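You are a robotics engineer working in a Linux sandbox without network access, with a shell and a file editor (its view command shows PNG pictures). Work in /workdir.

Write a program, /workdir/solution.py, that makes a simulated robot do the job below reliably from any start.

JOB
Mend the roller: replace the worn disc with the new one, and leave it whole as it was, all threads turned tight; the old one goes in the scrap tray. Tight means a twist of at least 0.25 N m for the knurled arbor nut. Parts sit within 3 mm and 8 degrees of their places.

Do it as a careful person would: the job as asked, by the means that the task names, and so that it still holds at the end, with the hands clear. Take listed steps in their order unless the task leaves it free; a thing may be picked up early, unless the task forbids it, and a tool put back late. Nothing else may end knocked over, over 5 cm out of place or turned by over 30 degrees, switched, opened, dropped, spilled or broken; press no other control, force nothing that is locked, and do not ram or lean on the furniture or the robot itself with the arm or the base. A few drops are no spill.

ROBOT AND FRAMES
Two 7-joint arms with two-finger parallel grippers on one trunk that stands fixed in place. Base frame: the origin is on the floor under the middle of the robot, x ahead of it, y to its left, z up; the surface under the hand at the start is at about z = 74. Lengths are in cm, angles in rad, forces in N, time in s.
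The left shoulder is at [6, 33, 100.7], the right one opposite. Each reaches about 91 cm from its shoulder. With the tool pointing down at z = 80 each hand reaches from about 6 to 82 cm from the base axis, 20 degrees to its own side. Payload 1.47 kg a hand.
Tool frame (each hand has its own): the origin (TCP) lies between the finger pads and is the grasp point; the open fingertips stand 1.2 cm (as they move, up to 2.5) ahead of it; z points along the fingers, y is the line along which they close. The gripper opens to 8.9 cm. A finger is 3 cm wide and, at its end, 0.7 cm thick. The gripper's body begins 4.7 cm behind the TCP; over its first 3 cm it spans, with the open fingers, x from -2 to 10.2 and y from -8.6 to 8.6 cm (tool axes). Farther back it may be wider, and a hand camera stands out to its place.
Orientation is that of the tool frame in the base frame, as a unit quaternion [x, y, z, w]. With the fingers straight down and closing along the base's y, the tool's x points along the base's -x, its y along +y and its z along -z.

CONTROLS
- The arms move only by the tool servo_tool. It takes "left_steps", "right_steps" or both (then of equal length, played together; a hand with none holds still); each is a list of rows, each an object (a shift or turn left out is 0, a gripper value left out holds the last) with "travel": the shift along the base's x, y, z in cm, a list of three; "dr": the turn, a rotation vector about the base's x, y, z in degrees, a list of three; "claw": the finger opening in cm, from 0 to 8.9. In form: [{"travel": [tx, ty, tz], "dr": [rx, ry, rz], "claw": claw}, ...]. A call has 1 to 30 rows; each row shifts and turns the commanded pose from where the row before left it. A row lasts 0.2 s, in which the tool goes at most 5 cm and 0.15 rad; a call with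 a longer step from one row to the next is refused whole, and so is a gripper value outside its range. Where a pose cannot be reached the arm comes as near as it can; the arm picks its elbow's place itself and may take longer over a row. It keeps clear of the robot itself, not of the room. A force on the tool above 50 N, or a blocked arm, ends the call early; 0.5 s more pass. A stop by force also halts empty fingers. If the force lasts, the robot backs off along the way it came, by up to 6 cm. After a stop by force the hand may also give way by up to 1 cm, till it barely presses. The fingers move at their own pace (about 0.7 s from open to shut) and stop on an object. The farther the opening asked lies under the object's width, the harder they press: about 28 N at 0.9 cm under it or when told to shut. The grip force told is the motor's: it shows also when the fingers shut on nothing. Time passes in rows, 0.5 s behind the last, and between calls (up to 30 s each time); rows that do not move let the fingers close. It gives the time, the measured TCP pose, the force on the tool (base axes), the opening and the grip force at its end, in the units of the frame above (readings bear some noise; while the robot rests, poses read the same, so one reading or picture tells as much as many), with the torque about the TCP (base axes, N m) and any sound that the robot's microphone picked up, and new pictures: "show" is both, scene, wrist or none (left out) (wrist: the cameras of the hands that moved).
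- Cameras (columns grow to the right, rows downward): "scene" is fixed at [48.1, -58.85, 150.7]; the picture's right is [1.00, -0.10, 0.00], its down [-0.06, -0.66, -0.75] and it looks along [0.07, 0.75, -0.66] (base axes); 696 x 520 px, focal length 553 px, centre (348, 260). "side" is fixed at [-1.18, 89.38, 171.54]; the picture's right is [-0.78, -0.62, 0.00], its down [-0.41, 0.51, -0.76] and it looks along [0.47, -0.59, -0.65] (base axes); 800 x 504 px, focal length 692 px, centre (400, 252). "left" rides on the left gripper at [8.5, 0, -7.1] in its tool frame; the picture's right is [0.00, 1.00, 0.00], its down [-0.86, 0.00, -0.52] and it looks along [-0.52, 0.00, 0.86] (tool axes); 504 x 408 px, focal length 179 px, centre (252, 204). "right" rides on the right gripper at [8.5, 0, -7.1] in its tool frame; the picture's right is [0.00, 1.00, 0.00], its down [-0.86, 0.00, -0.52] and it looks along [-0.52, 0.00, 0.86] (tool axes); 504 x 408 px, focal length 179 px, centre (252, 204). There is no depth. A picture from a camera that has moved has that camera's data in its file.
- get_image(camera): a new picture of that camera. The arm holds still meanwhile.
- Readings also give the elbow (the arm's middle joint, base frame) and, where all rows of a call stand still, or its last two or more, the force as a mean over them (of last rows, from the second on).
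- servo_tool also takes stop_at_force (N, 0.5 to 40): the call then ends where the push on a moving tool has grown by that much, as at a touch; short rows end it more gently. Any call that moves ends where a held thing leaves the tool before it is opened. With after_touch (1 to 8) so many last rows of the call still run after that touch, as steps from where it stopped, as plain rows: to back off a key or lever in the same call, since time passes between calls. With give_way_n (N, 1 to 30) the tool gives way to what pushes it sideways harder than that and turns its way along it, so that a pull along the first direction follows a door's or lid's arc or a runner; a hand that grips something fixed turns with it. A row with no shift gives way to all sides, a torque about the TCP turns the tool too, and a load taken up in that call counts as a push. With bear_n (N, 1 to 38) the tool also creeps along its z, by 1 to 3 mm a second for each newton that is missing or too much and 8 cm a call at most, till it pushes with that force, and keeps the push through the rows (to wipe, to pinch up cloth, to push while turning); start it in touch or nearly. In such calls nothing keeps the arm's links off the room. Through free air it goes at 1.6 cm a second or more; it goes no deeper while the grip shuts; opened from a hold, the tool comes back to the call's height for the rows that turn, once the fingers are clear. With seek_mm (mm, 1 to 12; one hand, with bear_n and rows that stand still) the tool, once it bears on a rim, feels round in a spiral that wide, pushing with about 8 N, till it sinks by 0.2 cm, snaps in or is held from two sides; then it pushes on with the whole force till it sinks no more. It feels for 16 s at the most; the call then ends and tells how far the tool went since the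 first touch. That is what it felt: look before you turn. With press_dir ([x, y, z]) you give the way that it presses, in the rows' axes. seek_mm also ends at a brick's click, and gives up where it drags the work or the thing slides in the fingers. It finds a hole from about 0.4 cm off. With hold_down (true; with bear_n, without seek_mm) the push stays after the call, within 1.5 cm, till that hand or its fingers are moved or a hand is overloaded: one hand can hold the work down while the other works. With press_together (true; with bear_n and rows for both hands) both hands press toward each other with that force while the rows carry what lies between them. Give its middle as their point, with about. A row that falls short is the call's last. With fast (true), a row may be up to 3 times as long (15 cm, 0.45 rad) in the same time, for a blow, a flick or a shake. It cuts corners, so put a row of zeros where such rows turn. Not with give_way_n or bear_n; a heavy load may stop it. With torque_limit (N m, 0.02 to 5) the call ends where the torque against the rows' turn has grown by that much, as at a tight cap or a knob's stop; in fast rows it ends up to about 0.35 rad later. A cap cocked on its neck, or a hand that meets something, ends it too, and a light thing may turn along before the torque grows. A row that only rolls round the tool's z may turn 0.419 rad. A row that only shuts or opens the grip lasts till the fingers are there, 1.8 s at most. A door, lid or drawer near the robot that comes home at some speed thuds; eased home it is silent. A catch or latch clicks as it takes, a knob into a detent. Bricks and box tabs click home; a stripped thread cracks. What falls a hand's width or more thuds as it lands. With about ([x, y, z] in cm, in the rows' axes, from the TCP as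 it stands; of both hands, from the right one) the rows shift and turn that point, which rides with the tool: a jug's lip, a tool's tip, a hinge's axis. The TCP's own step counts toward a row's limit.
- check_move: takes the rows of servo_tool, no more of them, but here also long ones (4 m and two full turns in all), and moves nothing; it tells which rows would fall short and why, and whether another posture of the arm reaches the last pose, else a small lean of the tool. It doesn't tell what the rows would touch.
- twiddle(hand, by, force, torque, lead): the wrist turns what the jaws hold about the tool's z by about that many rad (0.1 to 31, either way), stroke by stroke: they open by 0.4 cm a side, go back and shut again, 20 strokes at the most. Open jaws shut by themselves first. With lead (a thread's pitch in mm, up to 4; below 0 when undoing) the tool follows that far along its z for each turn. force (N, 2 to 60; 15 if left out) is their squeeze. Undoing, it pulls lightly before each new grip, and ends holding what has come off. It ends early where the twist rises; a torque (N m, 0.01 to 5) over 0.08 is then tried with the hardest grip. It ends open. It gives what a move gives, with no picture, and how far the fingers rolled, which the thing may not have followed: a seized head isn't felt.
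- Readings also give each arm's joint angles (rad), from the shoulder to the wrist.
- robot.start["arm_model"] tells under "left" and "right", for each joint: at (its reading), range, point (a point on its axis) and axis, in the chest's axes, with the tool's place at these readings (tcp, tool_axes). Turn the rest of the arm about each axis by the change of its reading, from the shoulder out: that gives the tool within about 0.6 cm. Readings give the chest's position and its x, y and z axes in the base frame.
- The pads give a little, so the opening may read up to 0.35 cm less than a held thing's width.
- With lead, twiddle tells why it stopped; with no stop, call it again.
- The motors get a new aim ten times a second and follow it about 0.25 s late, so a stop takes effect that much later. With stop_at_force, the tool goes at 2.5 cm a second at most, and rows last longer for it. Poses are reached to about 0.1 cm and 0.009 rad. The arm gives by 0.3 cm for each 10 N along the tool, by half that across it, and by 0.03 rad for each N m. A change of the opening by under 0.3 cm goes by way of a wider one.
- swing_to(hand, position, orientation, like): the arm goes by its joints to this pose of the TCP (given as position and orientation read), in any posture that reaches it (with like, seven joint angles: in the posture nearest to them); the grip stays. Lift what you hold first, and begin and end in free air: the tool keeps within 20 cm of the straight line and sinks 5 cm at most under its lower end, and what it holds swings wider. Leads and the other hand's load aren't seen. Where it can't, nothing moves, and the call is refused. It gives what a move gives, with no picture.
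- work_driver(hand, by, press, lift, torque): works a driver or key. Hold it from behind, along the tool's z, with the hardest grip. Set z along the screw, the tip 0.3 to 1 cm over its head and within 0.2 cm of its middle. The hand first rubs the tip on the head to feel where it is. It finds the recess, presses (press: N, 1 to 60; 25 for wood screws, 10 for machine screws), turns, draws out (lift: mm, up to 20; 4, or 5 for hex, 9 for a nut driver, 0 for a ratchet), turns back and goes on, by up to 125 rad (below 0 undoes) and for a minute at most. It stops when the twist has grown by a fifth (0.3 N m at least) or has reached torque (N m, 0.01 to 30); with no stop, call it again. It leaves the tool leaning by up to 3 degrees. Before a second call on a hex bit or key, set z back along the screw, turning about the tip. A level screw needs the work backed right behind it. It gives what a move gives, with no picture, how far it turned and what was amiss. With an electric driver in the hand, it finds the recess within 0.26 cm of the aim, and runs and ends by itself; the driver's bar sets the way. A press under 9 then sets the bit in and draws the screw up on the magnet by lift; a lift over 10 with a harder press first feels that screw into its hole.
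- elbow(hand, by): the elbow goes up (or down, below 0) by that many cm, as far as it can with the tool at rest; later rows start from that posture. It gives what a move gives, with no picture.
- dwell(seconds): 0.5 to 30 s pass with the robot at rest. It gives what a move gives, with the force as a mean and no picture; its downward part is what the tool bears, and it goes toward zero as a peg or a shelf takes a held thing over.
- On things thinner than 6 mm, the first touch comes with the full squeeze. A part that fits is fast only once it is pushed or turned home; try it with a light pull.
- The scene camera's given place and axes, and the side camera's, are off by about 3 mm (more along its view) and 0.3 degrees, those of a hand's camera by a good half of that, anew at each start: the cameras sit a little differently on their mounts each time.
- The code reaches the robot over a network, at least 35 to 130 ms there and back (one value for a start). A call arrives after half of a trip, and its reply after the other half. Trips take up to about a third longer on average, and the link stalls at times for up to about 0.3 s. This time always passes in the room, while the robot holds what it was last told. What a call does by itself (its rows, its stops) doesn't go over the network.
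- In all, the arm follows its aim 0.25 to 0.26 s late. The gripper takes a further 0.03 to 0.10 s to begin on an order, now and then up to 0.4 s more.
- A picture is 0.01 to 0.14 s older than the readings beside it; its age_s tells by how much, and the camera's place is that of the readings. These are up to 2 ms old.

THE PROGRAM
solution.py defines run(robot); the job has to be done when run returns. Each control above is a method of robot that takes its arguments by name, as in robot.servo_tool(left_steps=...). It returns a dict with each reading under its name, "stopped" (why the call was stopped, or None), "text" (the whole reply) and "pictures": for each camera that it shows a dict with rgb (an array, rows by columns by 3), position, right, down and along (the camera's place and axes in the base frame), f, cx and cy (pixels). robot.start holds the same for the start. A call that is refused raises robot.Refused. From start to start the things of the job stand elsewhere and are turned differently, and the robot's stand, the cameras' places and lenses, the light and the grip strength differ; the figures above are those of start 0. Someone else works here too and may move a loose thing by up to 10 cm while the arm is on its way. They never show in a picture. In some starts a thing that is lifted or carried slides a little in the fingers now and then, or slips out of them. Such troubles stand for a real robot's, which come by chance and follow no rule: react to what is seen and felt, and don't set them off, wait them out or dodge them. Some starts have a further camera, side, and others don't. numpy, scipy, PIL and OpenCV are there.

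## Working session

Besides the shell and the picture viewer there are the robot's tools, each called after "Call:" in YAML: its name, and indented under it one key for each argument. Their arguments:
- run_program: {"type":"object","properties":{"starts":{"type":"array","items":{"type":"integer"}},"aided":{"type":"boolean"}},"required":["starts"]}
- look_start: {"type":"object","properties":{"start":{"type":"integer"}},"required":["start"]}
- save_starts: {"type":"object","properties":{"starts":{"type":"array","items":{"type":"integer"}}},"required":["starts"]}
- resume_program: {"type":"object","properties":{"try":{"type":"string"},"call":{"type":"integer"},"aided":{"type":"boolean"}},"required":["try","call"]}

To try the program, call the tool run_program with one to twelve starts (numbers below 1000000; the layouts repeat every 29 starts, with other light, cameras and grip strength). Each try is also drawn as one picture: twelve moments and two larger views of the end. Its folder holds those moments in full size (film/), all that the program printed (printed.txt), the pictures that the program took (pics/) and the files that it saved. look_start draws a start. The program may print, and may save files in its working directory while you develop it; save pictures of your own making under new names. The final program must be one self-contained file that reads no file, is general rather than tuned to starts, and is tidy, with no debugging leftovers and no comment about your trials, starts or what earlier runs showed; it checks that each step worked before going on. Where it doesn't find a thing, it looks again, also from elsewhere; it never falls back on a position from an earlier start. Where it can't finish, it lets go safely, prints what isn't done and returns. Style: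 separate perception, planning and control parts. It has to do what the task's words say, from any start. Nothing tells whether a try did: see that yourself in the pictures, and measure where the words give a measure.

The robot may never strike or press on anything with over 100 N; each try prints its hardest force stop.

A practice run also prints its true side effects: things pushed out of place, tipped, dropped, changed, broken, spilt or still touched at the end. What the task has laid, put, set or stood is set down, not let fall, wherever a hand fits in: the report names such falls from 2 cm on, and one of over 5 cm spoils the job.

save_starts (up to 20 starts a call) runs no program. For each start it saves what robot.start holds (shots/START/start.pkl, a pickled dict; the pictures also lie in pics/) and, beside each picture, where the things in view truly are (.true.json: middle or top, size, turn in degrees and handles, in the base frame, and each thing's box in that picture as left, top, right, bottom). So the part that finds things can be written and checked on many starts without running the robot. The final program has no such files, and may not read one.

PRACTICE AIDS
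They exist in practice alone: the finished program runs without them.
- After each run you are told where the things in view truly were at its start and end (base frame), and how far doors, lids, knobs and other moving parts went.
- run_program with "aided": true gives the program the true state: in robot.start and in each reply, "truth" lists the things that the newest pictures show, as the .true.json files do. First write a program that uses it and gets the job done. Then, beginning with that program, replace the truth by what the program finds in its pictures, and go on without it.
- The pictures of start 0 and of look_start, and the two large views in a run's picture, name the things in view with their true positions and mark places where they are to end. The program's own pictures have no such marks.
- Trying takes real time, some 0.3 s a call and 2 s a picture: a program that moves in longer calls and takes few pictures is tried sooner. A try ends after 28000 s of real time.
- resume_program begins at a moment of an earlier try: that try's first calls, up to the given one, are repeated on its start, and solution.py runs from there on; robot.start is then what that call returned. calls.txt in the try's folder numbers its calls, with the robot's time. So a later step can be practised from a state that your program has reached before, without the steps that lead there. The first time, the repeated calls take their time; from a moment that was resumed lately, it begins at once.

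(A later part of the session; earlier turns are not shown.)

View /tmp/m0.png

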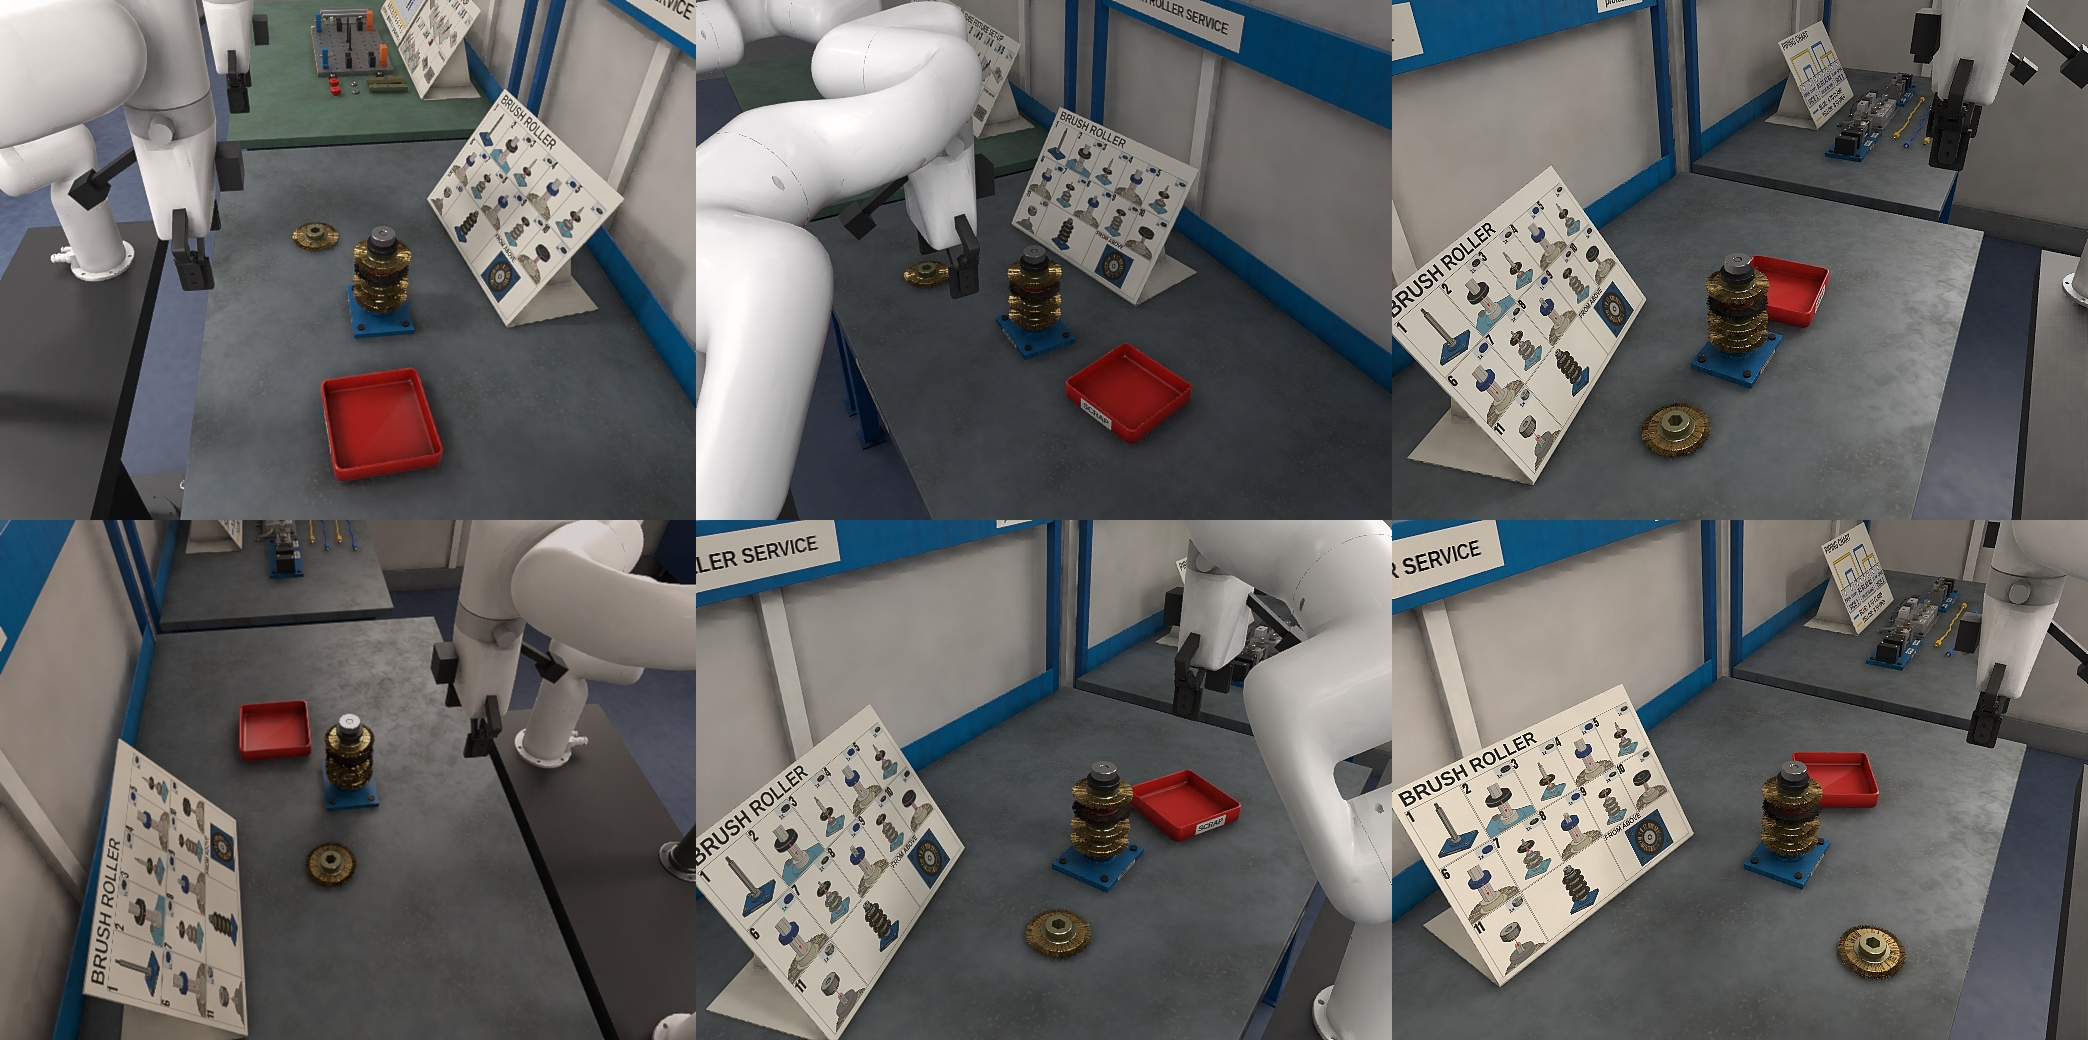

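```bash
cd /workdir; cat > /tmp/b.py <<'E'
import pickle,numpy as np,cv2
from PIL import Image
def ld(s,c): return pickle.load(open(f'shots/{s}/start.pkl','rb'))['pictures'][c]['rgb']
a=ld(4,'scene')[180:520,0:280]; a=cv2.resize(a,None,fx=3.4,fy=3.4,interpolation=cv2.INTER_CUBIC)
b=ld(5,'scene')[220:480,330:530]; b=cv2.resize(b,None,fx=4.4,fy=4.4,interpolation=cv2.INTER_CUBIC)
W=Image.new('RGB',(a.shape[1]+b.shape[1],max(a.shape[0],b.shape[0])));W.paste(Image.fromarray(a),(0,0));W.paste(Image.fromarray(b),(a.shape[1],0));W.save('/tmp/z.png')
E
python3 /tmp/b.py
```

```text
(no output)
```

View /tmp/z.png

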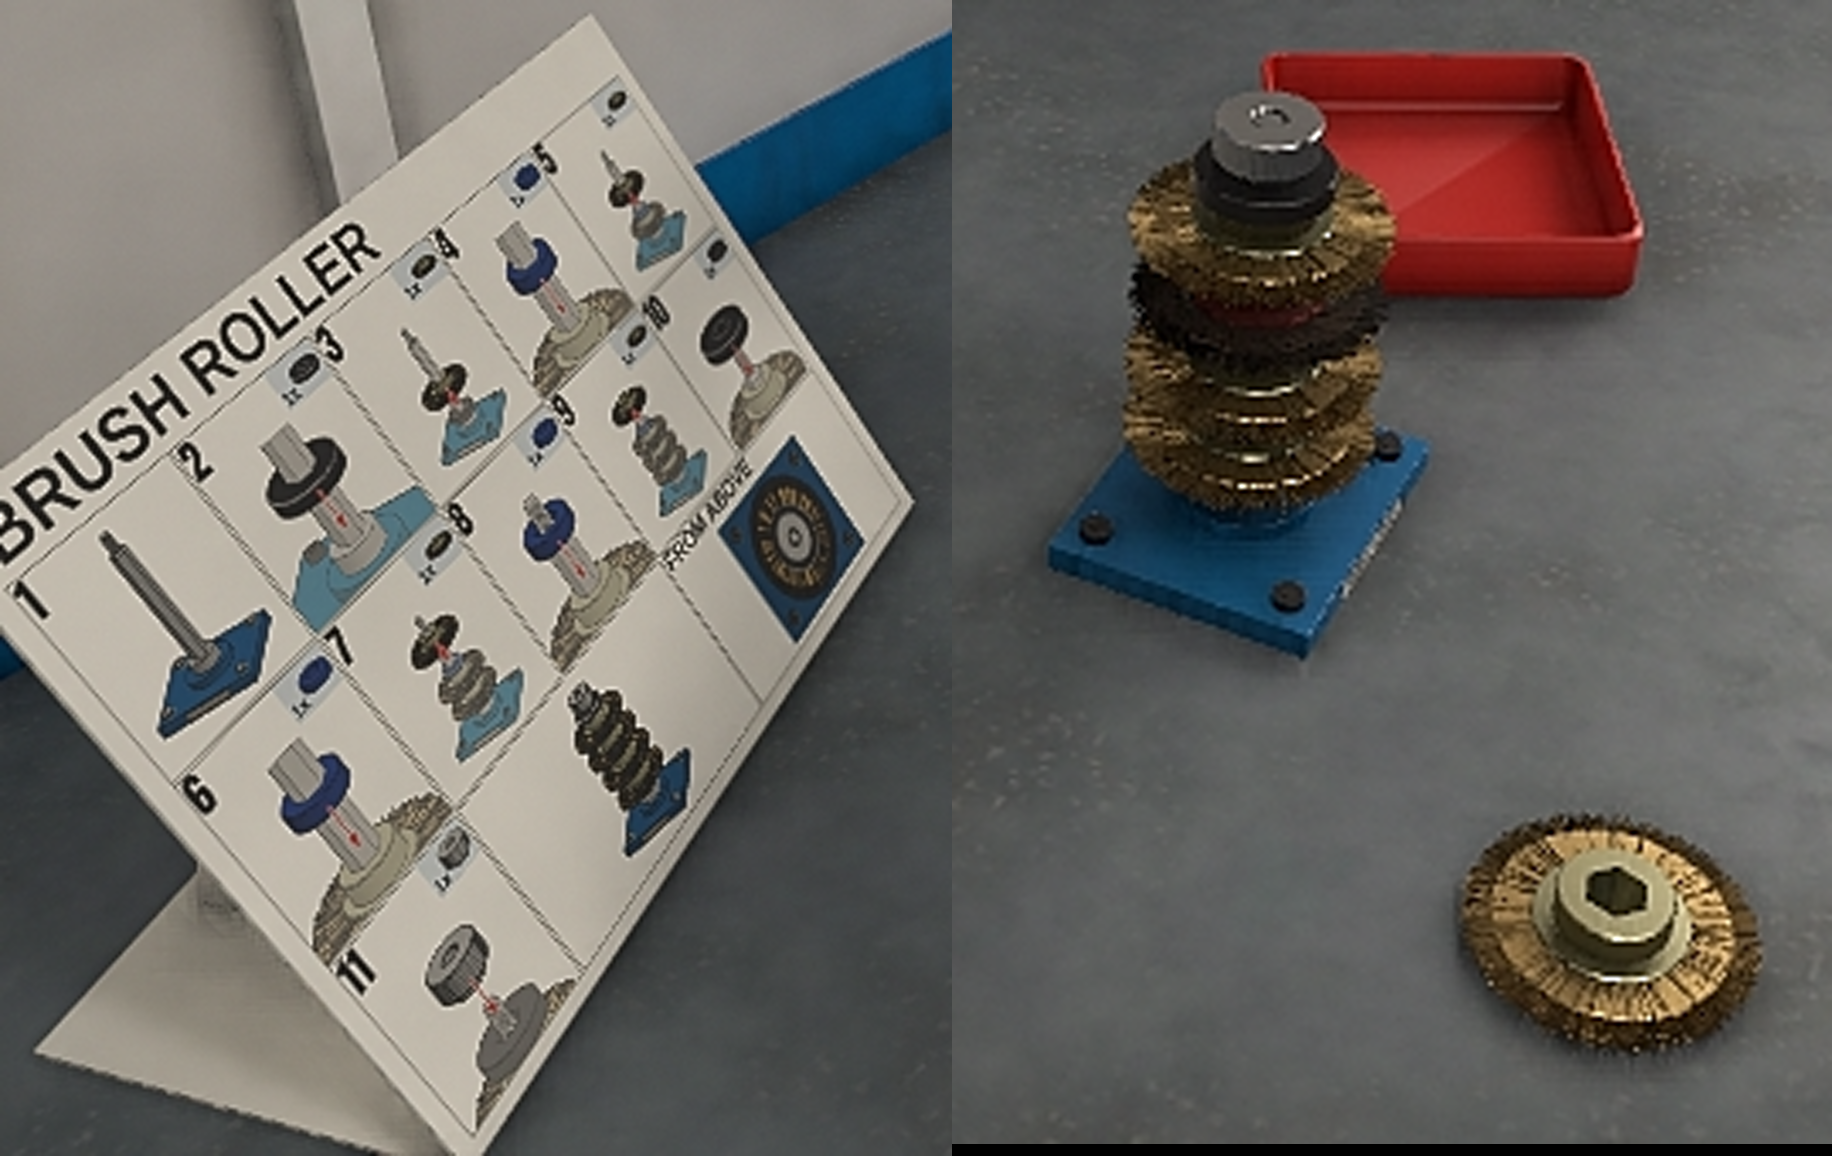

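```bash
mkdir -p /workdir/dev; cd /workdir; cat > dev/xlib.py <<'E'
import numpy as np, pickle
from scipy.spatial.transform import Rotation as Rot
def down(yaw=0,lean=0):
    return Rot.from_euler('z',yaw,degrees=True)*Rot.from_quat([0,1,0,0])*Rot.from_euler('y',lean,degrees=True)
class X:
    def __init__(s,robot,hand):
        s.r=robot; s.h=hand; s.last=robot.start; s.n=0
    def pos(s): return np.array(s.last[s.h+'_position'])
    def rot(s): return Rot.from_quat(s.last[s.h+'_orientation'])
    def rep(s,tag=''):
        l=s.last;h=s.h
        print(tag,'t',l['t'],'p',l[h+'_position'],'e',np.round((s.rot()*down().inv()).as_rotvec(degrees=True),2),'F',l[h+'_force'],'T',l[h+'_ft_torque'],'gap',l[h+'_finger_gap'],'gf',l[h+'_gripper_force'],'stop',l['stopped'],flush=True)
        ex=[x for x in l['text'].split('\n') if not x.startswith(('t:','left_','right_','chest'))]
        if ex: print('     ',' | '.join(ex))
    def servo(s,rows,tag='',**k):
        s.last=s.r.servo_tool(**{s.h+'_steps':rows},**k); s.rep(tag); return s.last
    def go(s,p=None,R=None,claw=None,step=3.,tag='go',**k):
        d=np.zeros(3) if p is None else np.array(p,float)-s.pos()
        w=np.zeros(3) if R is None else (R*s.rot().inv()).as_rotvec()
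        n=int(max(1,np.ceil(np.linalg.norm(d)/step),np.ceil(np.linalg.norm(w)/0.14)))
        row={'travel':list(map(float,d/n)),'dr':list(map(float,np.degrees(w)/n))}
        if claw is not None: row['claw']=claw
        while n>0:
            m=min(n,30); n-=m
            s.servo([row]*m,tag,**k)
        return s.last
    def claw(s,c,**k): return s.servo([{'claw':c}],'claw',**k)
    def call(s,name,**k):
        s.last=getattr(s.r,name)(**k); s.rep(name); return s.last
    def pic(s,name,cam=None):
        cam=cam or s.h
        r=s.r.get_image(camera=cam)
        pickle.dump({k:v for k,v in r.items()}|{'pose':(s.pos(),s.rot().as_quat()),'gap':s.last[s.h+'_finger_gap']},open(name+'.pkl','wb'))
        return r
def things(r):
    return r['truth']
E
cat > solution.py <<'E'
import sys; sys.path.insert(0,'/workdir/dev')
from xlib import *
def run(robot):
    print(robot.start['truth'])
    x=X(robot,'left')
    x.go([61.5,13,110],down(0)); x.go([61.5,13,110],down(0))
    x.go([61.5,13,98]); x.pic('a0')
    x.go([61.5,13,98],down(70)); x.pic('a1')
    x.go([61.5,13,98],down(0))
    x.go([50.7,36.3,98]); x.go([50.7,36.3,82]); x.pic('a2')
    x.go([55.7,36.3,82]); x.pic('a3')
    x.go([50.7,36.3,82]); 
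    x.claw(4); x.pic('a4')
    x.claw(0); x.pic('a5')
    for c in (0,2,3,4,5,6,7,8.9):
        x.go([44,22,82],claw=c); x.claw(c)
        x.go([44,22,77.5]);x.go([44,22,74.5],step=0.2,stop_at_force=3,tag='touch %s'%c)
        x.call('dwell',seconds=0.5)
    x.go([44,22,90])
E
```

```text
(no output)
```

Call:
run_program:
  starts: [0]
  aided: true

```text
start 0: the program ran to its end; ended at 76 s after 58 calls; force stops 0; side effects: none; picture: runs/004_start0/film.png
truly, at the start (base frame, cm): disc middle [61.5, 13.0, 79.3], turned -90.0 degrees; disc middle [61.5, 13.0, 82.5], turned -90.0 degrees; disc middle [50.7, 36.3, 75.1], turned 177.0 degrees; disc middle [61.5, 13.0, 88.9], turned -90.0 degrees; roller flange middle [61.5, 13.0, 90.5], turned -90.0 degrees; knurled arbor nut middle [61.5, 13.0, 92.0], turned -90.0 degrees; worn disc middle [61.5, 13.0, 85.7], turned -90.0 degrees; scrap top [57.7, -12.0, 74.4], turned -86.0 degrees; scrap tray middle [57.7, -12.0, 75.7], turned -86.0 degrees
truly, at the end (base frame, cm): roller flange middle [61.5, 13.0, 77.7], turned -90.0 degrees; disc middle [61.5, 13.0, 79.3], turned -90.0 degrees; spacer middle [61.5, 13.0, 80.9], turned -90.0 degrees; disc middle [61.5, 13.0, 82.5], turned -90.0 degrees; disc middle [50.7, 36.3, 75.1], turned 177.0 degrees; disc middle [61.5, 13.0, 88.9], turned -90.0 degrees; roller flange middle [61.5, 13.0, 90.5], turned -90.0 degrees; knurled arbor nut middle [61.5, 13.0, 92.0], turned -90.0 degrees; worn disc middle [61.5, 13.0, 85.7], turned -90.0 degrees; scrap top [57.7, -12.0, 74.4], turned -86.0 degrees; scrap tray middle [57.7, -12.0, 75.7], turned -86.0 degrees
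     left joints allow a turn about the tool's z of: [1.047, -5.76]
claw t 61.4 p [43.92, 22.0, 81.95] e [ 0.34 -0.34 -0.23] F [-0.5, -0.6, 0.3] T [-0.02, 0.01, -0.01] gap 6.99 gf 0.1 stop None
      left joints allow a turn about the tool's z of: [1.047, -5.76]
go t 62.4 p [43.97, 21.98, 77.51] e [ 0.34 -0.23 -0.23] F [1.1, -0.5, 0.1] T [0.01, 0.0, -0.01] gap 6.99 gf 0.0 stop None
      left joints allow a turn about the tool's z of: [1.047, -5.76]
touch 7 t 65.2 p [44.0, 22.0, 75.9] e [ 0.34 -0.34 -0.23] F [-0.4, 0.3, 1.4] T [0.0, 0.03, 0.01] gap 6.99 gf 0.0 stop stopped in row 11 (left hand): the force on the tool changed by as much as was asked; the commanded pose now lies on the row's line, as far along as the tool got
      left joints allow a turn about the tool's z of: [1.047, -5.76] | stopped in row 11 (left hand): the force on the tool changed by as much as was asked; the commanded pose now lies on the row's line, as far along as the tool got
dwell t 66.3 p [44.0, 22.0, 75.9] e [ 0.34 -0.34 -0.23] F [0.3, -0.3, 1.0] T [0.0, 0.04, 0.02] gap 6.99 gf 0.3 stop None
go t 67.5 p [44.08, 22.04, 82.03] e [ 0.34 -0.46 -0.23] F [0.3, -0.5, 0.9] T [0.0, 0.04, -0.01] gap 8.9 gf 0.0 stop None
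      left joints allow a turn about the tool's z of: [1.047, -5.76]
claw t 68.3 p [44.04, 22.02, 81.97] e [ 0.34 -0.34 -0.34] F [-0.3, -0.1, 0.0] T [-0.02, -0.03, 0.02] gap 8.9 gf 0.0 stop None
      left joints allow a turn about the tool's z of: [1.047, -5.76]
go t 69.3 p [43.92, 21.92, 77.58] e [ 0.34 -0.23 -0.34] F [0.5, 0.3, -0.1] T [-0.01, 0.02, 0.02] gap 8.9 gf 0.1 stop None
      left joints allow a turn about the tool's z of: [1.047, -5.76]
touch 8.9 t 72.8 p [44.02, 21.95, 75.24] e [ 0.23 -0.34 -0.34] F [0.0, -1.5, 1.1] T [-0.1, 0.02, -0.01] gap 8.9 gf 0.0 stop stopped in row 14 (left hand): the force on the tool changed by as much as was asked; the commanded pose now lies on the row's line, as far along as the tool got
      left joints allow a turn about the tool's z of: [1.047, -5.76] | stopped in row 14 (left hand): the force on the tool changed by as much as was asked; the commanded pose now lies on the row's line, as far along as the tool got
dwell t 74.0 p [44.02, 21.95, 75.25] e [ 0.34 -0.34 -0.34] F [0.2, 0.0, 1.1] T [0.0, 0.01, -0.01] gap 8.9 gf 0.0 stop None
go t 75.6 p [43.88, 22.06, 89.93] e [ 0.23 -0.46 -0.23] F [-0.3, -0.1, 0.7] T [-0.02, -0.03, -0.03] gap 8.9 gf 0.1 stop None
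      left joints allow a turn about the tool's z of: [1.047, -5.76]
```

```bash
cd /workdir; ls runs/004_start0 runs/004_start0/*/ | head -60; grep -v "joints allow" runs/004_start0/printed.txt | cut -c1-170 | grep -E "^(dwell|go|claw)" | head -24;  grep dwell runs/004_start0/printed.txt; head -c 600 runs/004_start0/printed.txt; head -5 runs/004_start0/calls.txt | cut -c1-300
```

```text
runs/004_start0:
a0.pkl
a1.pkl
a2.pkl
a3.pkl
a4.pkl
a5.pkl
calls.txt
film
film.png
pics
printed.txt
solution.py

runs/004_start0/film/:
00_0s.png
01_5s.png
02_11s.png
03_22s.png
04_28s.png
05_34s.png
06_40s.png
07_46s.png
08_52s.png
09_65s.png
10_73s.png
11_76s.png

runs/004_start0/pics/:
000_left.json
000_left.png
000_right.json
000_right.png
000_scene.json
000_scene.png
000_side.json
000_side.png
005_left.json
005_left.png
007_left.json
007_left.png
013_left.json
013_left.png
015_left.json
015_left.png
018_left.json
018_left.png
020_left.json
020_left.png
go t 2.8 p [61.47, 13.01, 110.01] e [0.   0.11 0.  ] F [-0.1, -1.0, -1.1] T [0.01, 0.02, 0.02] gap 8.87 gf 0.1 stop None
go t 3.6 p [61.48, 13.01, 110.04] e [0. 0. 0.] F [0.3, -0.4, 0.4] T [0.01, 0.03, 0.01] gap 8.87 gf 0.0 stop None
go t 5.2 p [61.51, 13.04, 97.97] e [0. 0. 0.] F [-0.4, -0.6, 0.7] T [-0.01, -0.03, 0.0] gap 8.87 gf 0.1 stop None
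go t 7.8 p [61.52, 12.95, 97.96] e [-0.24 -0.12 70.21] F [-0.1, 0.3, -0.3] T [-0.03, -0.01, 0.0] gap 8.87 gf 0.0 stop None
go t 10.5 p [61.51, 13.08, 97.94] e [ 0.34 -0.34 -0.34] F [-0.5, -0.4, -0.2] T [0.0, 0.02, 0.0] gap 8.87 gf 0.0 stop None
go t 14.9 p [50.66, 36.37, 98.04] e [ 0.34 -0.34 -0.34] F [-0.4, 1.2, -0.1] T [-0.01, 0.03, 0.0] gap 8.87 gf 0.0 stop None
go t 16.8 p [50.69, 36.2, 82.0] e [ 0.34 -0.23 -0.23] F [0.9, -0.8, 0.1] T [0.01, 0.04, -0.01] gap 8.87 gf 0.0 stop None
go t 17.9 p [55.74, 36.28, 81.97] e [ 0.34 -0.11 -0.23] F [0.6, -0.3, -0.7] T [0.05, 0.01, -0.01] gap 8.87 gf 0.0 stop None
go t 19.2 p [50.79, 36.3, 82.07] e [ 0.46 -0.46 -0.34] F [-0.1, 0.1, -0.3] T [0.01, 0.02, 0.02] gap 8.87 gf 0.1 stop None
claw t 20.4 p [50.79, 36.3, 82.07] e [ 0.34 -0.34 -0.34] F [0.1, -0.1, -0.5] T [-0.02, 0.01, -0.01] gap 3.96 gf 0.1 stop None
claw t 21.7 p [50.79, 36.31, 82.07] e [ 0.34 -0.34 -0.34] F [-0.1, 0.0, -0.5] T [0.02, -0.01, 0.0] gap 0.01 gf 22.7 stop None
go t 23.7 p [43.85, 21.98, 82.05] e [ 0.46 -0.34 -0.34] F [-0.3, -0.5, 0.1] T [0.01, 0.03, -0.05] gap 0.01 gf 22.6 stop None
claw t 24.5 p [43.87, 21.98, 82.03] e [ 0.34 -0.34 -0.23] F [0.0, -0.9, -0.3] T [0.02, -0.01, -0.01] gap 0.01 gf 23.1 stop None
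go t 25.6 p [44.07, 22.02, 77.42] e [ 0.46 -0.34 -0.34] F [-0.5, 0.3, -0.2] T [0.01, -0.01, 0.01] gap 0.01 gf 22.8 stop None
dwell t 28.8 p [44.12, 22.03, 76.44] e [ 0.34 -0.34 -0.34] F [-0.5, 0.1, 0.0] T [-0.03, 0.03, -0.02] gap 0.01 gf 22.4 stop None
go t 29.8 p [43.95, 21.98, 82.01] e [ 0.34 -0.46 -0.34] F [1.0, 0.1, 0.0] T [-0.03, -0.01, 0.0] gap 1.99 gf 0.2 stop None
claw t 30.6 p [43.97, 21.97, 81.98] e [ 0.34 -0.34 -0.34] F [0.0, -0.3, 0.1] T [0.0, 0.01, -0.02] gap 1.99 gf 0.0 stop None
go t 31.6 p [43.98, 21.94, 77.45] e [ 0.34 -0.23 -0.34] F [-0.6, -0.2, 0.8] T [0.0, -0.03, 0.0] gap 1.99 gf 0.0 stop None
dwell t 34.7 p [44.06, 21.98, 76.56] e [ 0.34 -0.34 -0.34] F [0.1, -0.3, 0.4] T [0.03, 0.0, -0.02] gap 1.99 gf 0.2 stop None
go t 35.7 p [44.02, 22.03, 81.99] e [ 0.34 -0.34 -0.23] F [-0.7, 0.2, 0.3] T [-0.01, -0.01, 0.0] gap 3.02 gf 0.0 stop None
claw t 36.5 p [44.04, 22.01, 81.96] e [ 0.34 -0.34 -0.34] F [-0.6, 1.4, 0.0] T [-0.01, 0.02, 0.0] gap 3.02 gf 0.1 stop None
go t 37.5 p [43.97, 21.99, 77.54] e [ 0.46 -0.34 -0.23] F [-0.3, -1.0, 0.2] T [0.01, 0.01, 0.0] gap 3.02 gf 0.1 stop None
dwell t 40.8 p [43.97, 22.06, 76.51] e [ 0.34 -0.34 -0.34] F [-0.3, -0.8, 1.8] T [-0.02, 0.02, 0.0] gap 3.02 gf 0.0 stop None
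go t 41.8 p [44.03, 21.92, 81.99] e [ 0.34 -0.34 -0.34] F [-0.4, 0.9, -0.3] T [-0.02, 0.02, -0.02] gap 4.03 gf 0.0 stop None
dwell t 28.8 p [44.12, 22.03, 76.44] e [ 0.34 -0.34 -0.34] F [-0.5, 0.1, 0.0] T [-0.03, 0.03, -0.02] gap 0.01 gf 22.4 stop None
dwell t 34.7 p [44.06, 21.98, 76.56] e [ 0.34 -0.34 -0.34] F [0.1, -0.3, 0.4] T [0.03, 0.0, -0.02] gap 1.99 gf 0.2 stop None
dwell t 40.8 p [43.97, 22.06, 76.51] e [ 0.34 -0.34 -0.34] F [-0.3, -0.8, 1.8] T [-0.02, 0.02, 0.0] gap 3.02 gf 0.0 stop None
dwell t 46.9 p [43.97, 22.02, 76.43] e [ 0.34 -0.34 -0.34] F [0.8, 0.0, 0.2] T [-0.01, -0.02, 0.0] gap 4.03 gf 0.0 stop None
dwell t 53.1 p [43.95, 22.1, 76.33] e [ 0.34 -0.34 -0.34] F [-0.1, -0.2, 0.1] T [0.0, -0.02, -0.02] gap 5.01 gf 0.0 stop None
dwell t 59.6 p [44.04, 22.03, 76.15] e [ 0.34 -0.34 -0.34] F [0.0, 1.2, 0.4] T [-0.01, 0.01, 0.02] gap 6.01 gf 0.0 stop None
dwell t 66.3 p [44.0, 22.0, 75.9] e [ 0.34 -0.34 -0.23] F [0.3, -0.3, 1.0] T [0.0, 0.04, 0.02] gap 6.99 gf 0.3 stop None
dwell t 74.0 p [44.02, 21.95, 75.25] e [ 0.34 -0.34 -0.34] F [0.2, 0.0, 1.1] T [0.0, 0.01, -0.01] gap 8.9 gf 0.0 stop None
[{'name': 'disc', 'centre': [61.5, 13.0, 79.3], 'size': [10.0, 10.0, 2.2], 'yaw': -90.0, 'tilt': 0, 'foot_top_z': [78.2, 80.4]}, {'name': 'disc', 'centre': [61.5, 13.0, 82.5], 'size': [10.0, 10.0, 2.2], 'yaw': -90.0, 'tilt': 0, 'foot_top_z': [81.4, 83.6]}, {'name': 'disc', 'centre': [50.7, 36.3, 75.1], 'size': [10.0, 10.0, 2.2], 'yaw': 177.0, 'tilt': 0, 'foot_top_z': [74.0, 76.2]}, {'name': 'disc', 'centre': [61.5, 13.0, 88.9], 'size': [10.0, 10.0, 2.2], 'yaw': -90.0, 'tilt': 0, 'foot_top_z': [87.8, 90.0]}, {'name': 'roller flange', 'centre': [61.5, 13.0, 90.5], 'size': [5.4, 5.4, 1.0], 'yaw':1 2.8 s servo_tool
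2 3.6 s servo_tool
3 5.2 s servo_tool
4 5.3 s get_image
5 7.8 s servo_tool
```

```bash
cd /workdir; cat > dev/mont.py <<'E'
import sys,pickle,numpy as np,cv2
# usage: mont.py out scale cols [x0,y0,x1,y1] files...
out=sys.argv[1]; sc=float(sys.argv[2]); cols=int(sys.argv[3]); a=sys.argv[4:]
box=None
if ',' in a[0]: box=list(map(int,a[0].split(','))); a=a[1:]
ims=[]
for f in a:
    if f.endswith('.pkl'):
        d=pickle.load(open(f,'rb')); im=list(d['pictures'].values())[0]['rgb'][:,:,::-1].copy()
    else: im=cv2.imread(f)
    if box: im=im[box[1]:box[3],box[0]:box[2]]
    im=cv2.resize(im,None,fx=sc,fy=sc,interpolation=cv2.INTER_CUBIC if sc>=1 else cv2.INTER_AREA)
    cv2.putText(im,f.split('/')[-1][:-4],(3,14),0,0.5,(0,255,255),1)
    ims.append(im)
h=max(i.shape[0] for i in ims); w=max(i.shape[1] for i in ims)
rows=-(-len(ims)//cols)
W=np.zeros((h*rows,w*cols,3),np.uint8)
for k,i in enumerate(ims): W[h*(k//cols):h*(k//cols)+i.shape[0],w*(k%cols):w*(k%cols)+i.shape[1]]=i
cv2.imwrite(out,W)
E
python3 dev/mont.py /tmp/z.png 1.3 3 runs/004_start0/a?.pkl
```

```text
(no output)
```

View /tmp/z.png

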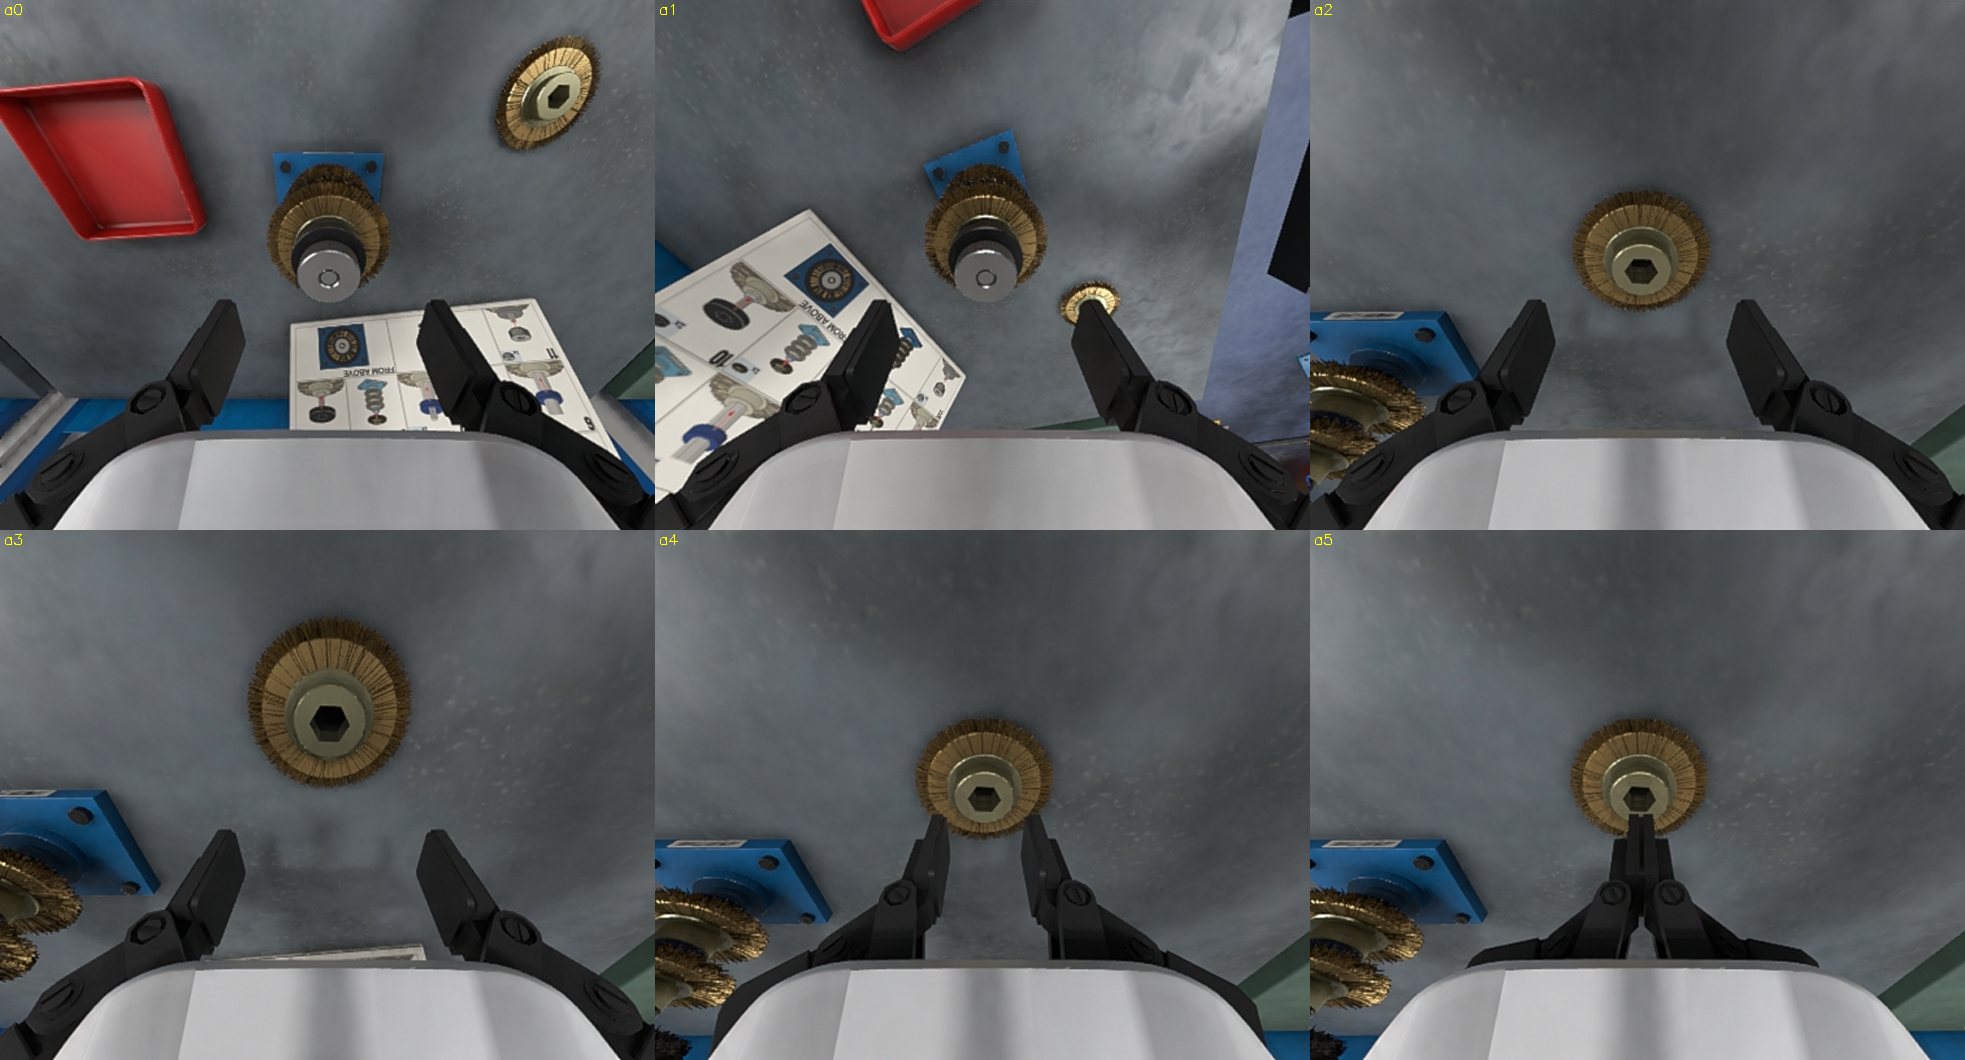

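```bash
cd /workdir; cat > dev/rect.py <<'E'
import sys,pickle,numpy as np,cv2
def load(f):
    d=pickle.load(open(f,'rb')); return list(d['pictures'].values())[0]
def proj(p,P):
    d=np.asarray(P,float)-p['position']; z=d@p['along']
    return np.stack([p['cx']+p['f']*(d@p['right'])/z,p['cy']+p['f']*(d@p['down'])/z],-1)
def rect(p,c,half,res,off=-0.5):
    g=np.arange(-half,half,res)+res/2
    Y,Xx=np.meshgrid(g,g)
    P=np.stack([c[0]+Xx,c[1]+Y,np.full_like(Xx,c[2])],-1)
    uv=(proj(p,P)+off).astype(np.float32)
    return cv2.remap(p['rgb'],uv[...,0],uv[...,1],cv2.INTER_CUBIC)
def grid(im,half,res):
    im=im[:,:,::-1].copy()
    for k in range(-int(half),int(half)+1):
        q=int(round((k+half)/res))
        for j in range(0,im.shape[0],6):
            if 0<=q<im.shape[0]: im[q,j]=(0,255,255) if k else (255,0,255); im[j,q]=(0,255,255) if k else (255,0,255)
    return im
if __name__=='__main__':
    half=float(sys.argv[1]); ims=[]
    for a in sys.argv[2:]:
        f,c=a.split(':'); c=list(map(float,c.split(',')))
        ims.append(grid(rect(load(f),c,half,half/240),half,half/240))
    while len(ims)>3 and len(ims)%3: ims.append(ims[0]*0)
    cv2.imwrite('/tmp/z.png',np.vstack([np.hstack(ims[i:i+3]) for i in range(0,len(ims),3)]))
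E
R=runs/004_start0; python3 dev/rect.py 4 $R/a0.pkl:61.5,13,93 $R/a1.pkl:61.5,13,93 $R/a3.pkl:50.7,36.3,76.2 $R/a2.pkl:50.7,36.3,76.2 $R/a2.pkl:50.7,36.3,75.2 $R/a0.pkl:61.5,13,91
```

```text
(no output)
```

View /tmp/z.png

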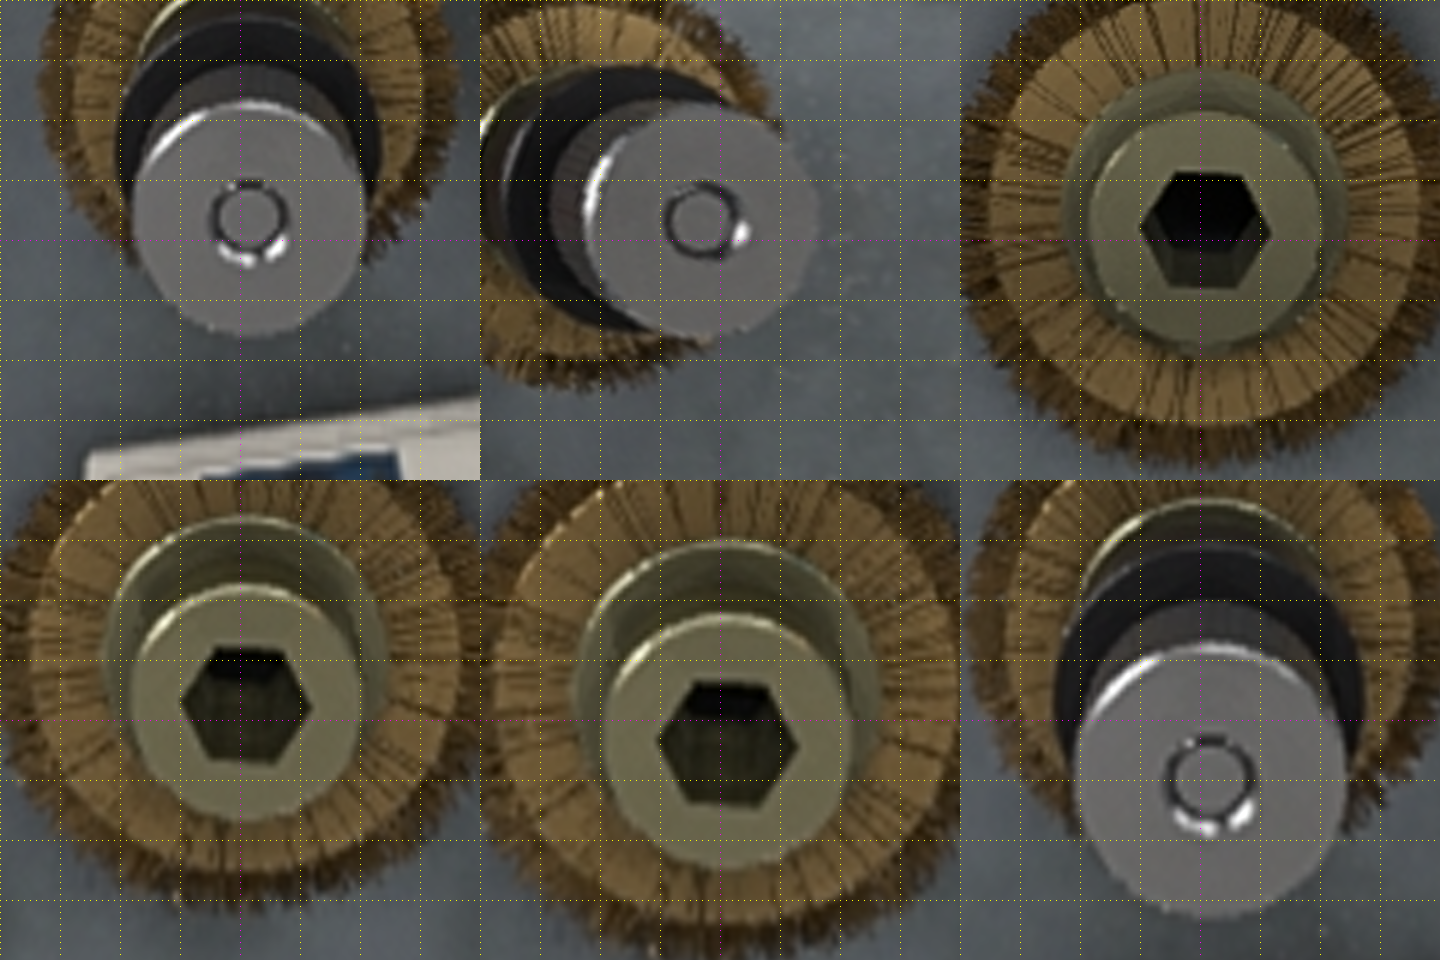

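```bash
cd /workdir; python3 - <<'E'
s=open('dev/xlib.py').read()
s=s.replace("s.last=robot.start; s.n=0","s.last=robot.start; s.cp=s.pos(); s.cR=s.rot()")
s=s.replace("np.array(p,float)-s.pos()","np.array(p,float)-s.cp").replace("(R*s.rot().inv())","(R*s.cR.inv())")
s=s.replace("""**k); s.rep(tag); return s.last""","""**k); s.rep(tag)
        for r in rows:
            s.cp=s.cp+r.get('travel',[0,0,0]); s.cR=Rot.from_rotvec(r.get('dr',[0,0,0]),degrees=True)*s.cR
        if s.last['stopped'] or 'bear_n' in k or 'give_way_n' in k: s.cp=s.pos(); s.cR=s.rot()
        return s.last""")
s=s.replace("s.rep(name); return s.last","s.rep(name)\n        if name!='dwell': s.cp=s.pos(); s.cR=s.rot()\n        return s.last")
s=s.replace("('t:','left_','right_','chest')","('t:','left_','right_','chest','left joints allow','right joints allow','stopped in')")
s=s.replace("'stop',l['stopped']","'stop',(l['stopped'] or '')[:90]")
s=s.replace("        return r\n","        if 'truth' in r: print('   truth',[(t['name'],t.get('centre'),t['size'],t['yaw'],t.get('tilt')) for t in r['truth'] if 'scrap' not in t['name']])\n        return r\n")
open('dev/xlib.py','w').write(s)
E
cat > solution.py <<'E'
import sys; sys.path.insert(0,'/workdir/dev')
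from xlib import *
def run(robot):
    x=X(robot,'left')
    x.go([61.5,13,105],down(0),claw=5.2)
    x.go([61.5,13,97]); x.go([61.5,13,93.8],step=1)
    x.pic('b0')
    for i in range(4):
        r=x.call('twiddle',hand='left',by=-25,force=30,torque=1.0,lead=-1.75)
        print(r['text'])
        if r['left_gripper_force']>5: break
    x.pic('b1')
    x.go(x.pos()+[0,0,3],step=0.5,stop_at_force=6)
    x.pic('b2')
E
```

```text
(no output)
```

Call:
run_program:
  starts: [0]
  aided: true

```text
start 0: the program ran to its end; ended at 183 s after 10 calls; force stops 0; side effects: br nut is still touched; picture: runs/005_start0/film.png
truly, at the start (base frame, cm): disc middle [61.5, 13.0, 79.3], turned -90.0 degrees; disc middle [61.5, 13.0, 82.5], turned -90.0 degrees; disc middle [50.7, 36.3, 75.1], turned 177.0 degrees; disc middle [61.5, 13.0, 88.9], turned -90.0 degrees; roller flange middle [61.5, 13.0, 90.5], turned -90.0 degrees; knurled arbor nut middle [61.5, 13.0, 92.0], turned -90.0 degrees; worn disc middle [61.5, 13.0, 85.7], turned -90.0 degrees; scrap top [57.7, -12.0, 74.4], turned -86.0 degrees; scrap tray middle [57.7, -12.0, 75.7], turned -86.0 degrees
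truly, at the end (base frame, cm): disc middle [61.5, 13.0, 79.3], turned -90.0 degrees; disc middle [61.5, 13.0, 82.5], turned -90.0 degrees; disc middle [50.7, 36.3, 75.1], turned 177.0 degrees; disc middle [61.5, 13.0, 88.9], turned -90.0 degrees; roller flange middle [61.5, 13.0, 90.5], turned -90.0 degrees; knurled arbor nut middle [61.5, 13.1, 96.6], turned 50.0 degrees; worn disc middle [61.5, 13.0, 85.7], turned -90.0 degrees; scrap top [57.7, -12.0, 74.4], turned -86.0 degrees; scrap tray middle [57.7, -12.0, 75.7], turned -86.0 degrees; leaflet middle [90.8, 28.3, 87.3], turned -82.0 degrees
nger_gap: 8.89
right_gripper_force: 0.1
right_joint angles: [0.977, -0.353, -0.307, 1.909, -0.105, 1.569, -2.454]
right_elbow: [4.16, -38.51, 130.0]
chest position: [-0.02, -0.02, 100.72]
chest axes: [[1.0, 0.0, 0.0], [0.0, 1.0, 0.0], [0.0, 0.0, 1.0]]
fingers rolled: -12.915
strokes: 5
twiddle t 181.3 p [61.51, 13.04, 95.45] e [  0.35  -0.7  -39.52] F [-0.5, -0.2, -1.8] T [0.01, -0.02, -0.02] gap 4.0 gf 28.2 stop it has come off its thread and is still held
      fingers rolled: -9.25 | strokes: 4 | stopped: it has come off its thread and is still held
t: 181.3
left_position: [61.51, 13.04, 95.45]
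left_orientation: [0.338, 0.941, 0.003, 0.006]
left_force: [-0.5, -0.2, -1.8]
left_ft_torque: [0.01, -0.02, -0.02]
left_finger_gap: 4.0
left_gripper_force: 28.2
left_joint angles: [0.592, 0.422, -0.304, 1.543, 0.127, 1.185, 2.719]
left_elbow: [20.67, 25.2, 125.45]
right_position: [37.14, -12.4, 112.89]
right_orientation: [0.0, 1.0, 0.0, 0.0]
right_force: [1.2, 0.8, -0.7]
right_ft_torque: [0.0, 0.0, 0.04]
right_finger_gap: 8.89
right_gripper_force: 0.0
right_joint angles: [0.977, -0.353, -0.307, 1.909, -0.105, 1.569, -2.454]
right_elbow: [4.16, -38.51, 130.0]
chest position: [-0.02, -0.02, 100.72]
chest axes: [[1.0, 0.0, 0.0], [0.0, 1.0, 0.0], [0.0, 0.0, 1.0]]
fingers rolled: -9.25
strokes: 4
stopped: it has come off its thread and is still held
   truth [('disc', [61.5, 13.0, 79.3], [10.0, 10.0, 2.2], -90.0, 0), ('disc', [61.5, 13.0, 82.5], [10.0, 10.0, 2.2], -90.0, 0), ('disc', [50.7, 36.3, 75.1], [10.0, 10.0, 2.2], 177.0, 0), ('disc', [61.5, 13.0, 88.9], [10.0, 10.0, 2.2], -90.0, 0), ('roller flange', [61.5, 13.0, 90.5], [5.4, 5.4, 1.0], -90.0, 0), ('knurled arbor nut', [61.5, 13.1, 93.6], [4.0, 3.8, 2.0], 50.0, 1), ('worn disc', [61.5, 13.0, 85.7], [10.0, 10.0, 2.2], -90.0, 0), ('leaflet', [90.8, 28.3, 87.3], [42.0, 19.3, 26.5], -82.0, 0)]
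go t 183.3 p [61.49, 13.02, 98.5] e [  0.35  -0.7  -39.52] F [-0.4, 0.2, -1.3] T [-0.02, 0.01, -0.02] gap 4.0 gf 27.6 stop 
   truth [('disc', [61.5, 13.0, 79.3], [10.0, 10.0, 2.2], -90.0, 0), ('disc', [61.5, 13.0, 82.5], [10.0, 10.0, 2.2], -90.0, 0), ('disc', [50.7, 36.3, 75.1], [10.0, 10.0, 2.2], 177.0, 0), ('disc', [61.5, 13.0, 88.9], [10.0, 10.0, 2.2], -90.0, 0), ('roller flange', [61.5, 13.0, 90.5], [5.4, 5.4, 1.0], -90.0, 0), ('knurled arbor nut', [61.5, 13.1, 96.6], [4.0, 3.8, 2.0], 50.0, 1), ('worn disc', [61.5, 13.0, 85.7], [10.0, 10.0, 2.2], -90.0, 0), ('leaflet', [90.8, 28.3, 87.3], [42.0, 19.3, 26.5], -82.0, 0)]
```

```bash
cd /workdir; grep -E "^(twiddle|go|  +fing)" runs/005_start0/printed.txt; python3 dev/mont.py /tmp/z.png 2.5 3 140,120,370,340 runs/005_start0/b?.pkl
python3 - <<'E'
s=open('dev/xlib.py').read()
s=s.replace("def down(","LOG=open('log.txt','a')\nimport builtins\ndef print(*a,**k):\n    builtins.print(*a,file=LOG); LOG.flush()\ndef down(",1)
open('dev/xlib.py','w').write(s)
E
```

```text
go t 2.6 p [61.53, 13.05, 105.02] e [0.11 0.11 0.11] F [-0.3, -1.0, -0.4] T [0.01, 0.01, 0.02] gap 5.21 gf 0.1 stop 
go t 3.8 p [61.48, 12.99, 97.15] e [0. 0. 0.] F [0.6, 0.4, 0.4] T [0.0, -0.01, 0.01] gap 5.21 gf 0.1 stop 
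go t 5.2 p [61.49, 13.04, 93.81] e [0.   0.11 0.  ] F [-0.3, -0.1, 0.4] T [0.04, -0.04, 0.03] gap 5.21 gf 0.1 stop 
twiddle t 73.0 p [61.54, 12.98, 94.28] e [ -0.35  -0.71 -49.9 ] F [-0.2, 0.1, -0.2] T [0.02, -0.02, -0.02] gap 6.03 gf 0.1 stop 
      fingers rolled: -17.977 | strokes: 6
twiddle t 135.9 p [61.49, 13.0, 94.74] e [ -0.12  -0.58 -29.8 ] F [0.0, 0.0, 1.1] T [-0.03, 0.02, 0.05] gap 6.03 gf 0.0 stop 
      fingers rolled: -12.915 | strokes: 5
twiddle t 181.3 p [61.51, 13.04, 95.45] e [  0.35  -0.7  -39.52] F [-0.5, -0.2, -1.8] T [0.01, -0.02, -0.02] gap 4.0 gf 28.2 stop it has come off its thread and is still held
      fingers rolled: -9.25 | strokes: 4 | stopped: it has come off its thread and is still held
go t 183.3 p [61.49, 13.02, 98.5] e [  0.35  -0.7  -39.52] F [-0.4, 0.2, -1.3] T [-0.02, 0.01, -0.02] gap 4.0 gf 27.6 stop 
```

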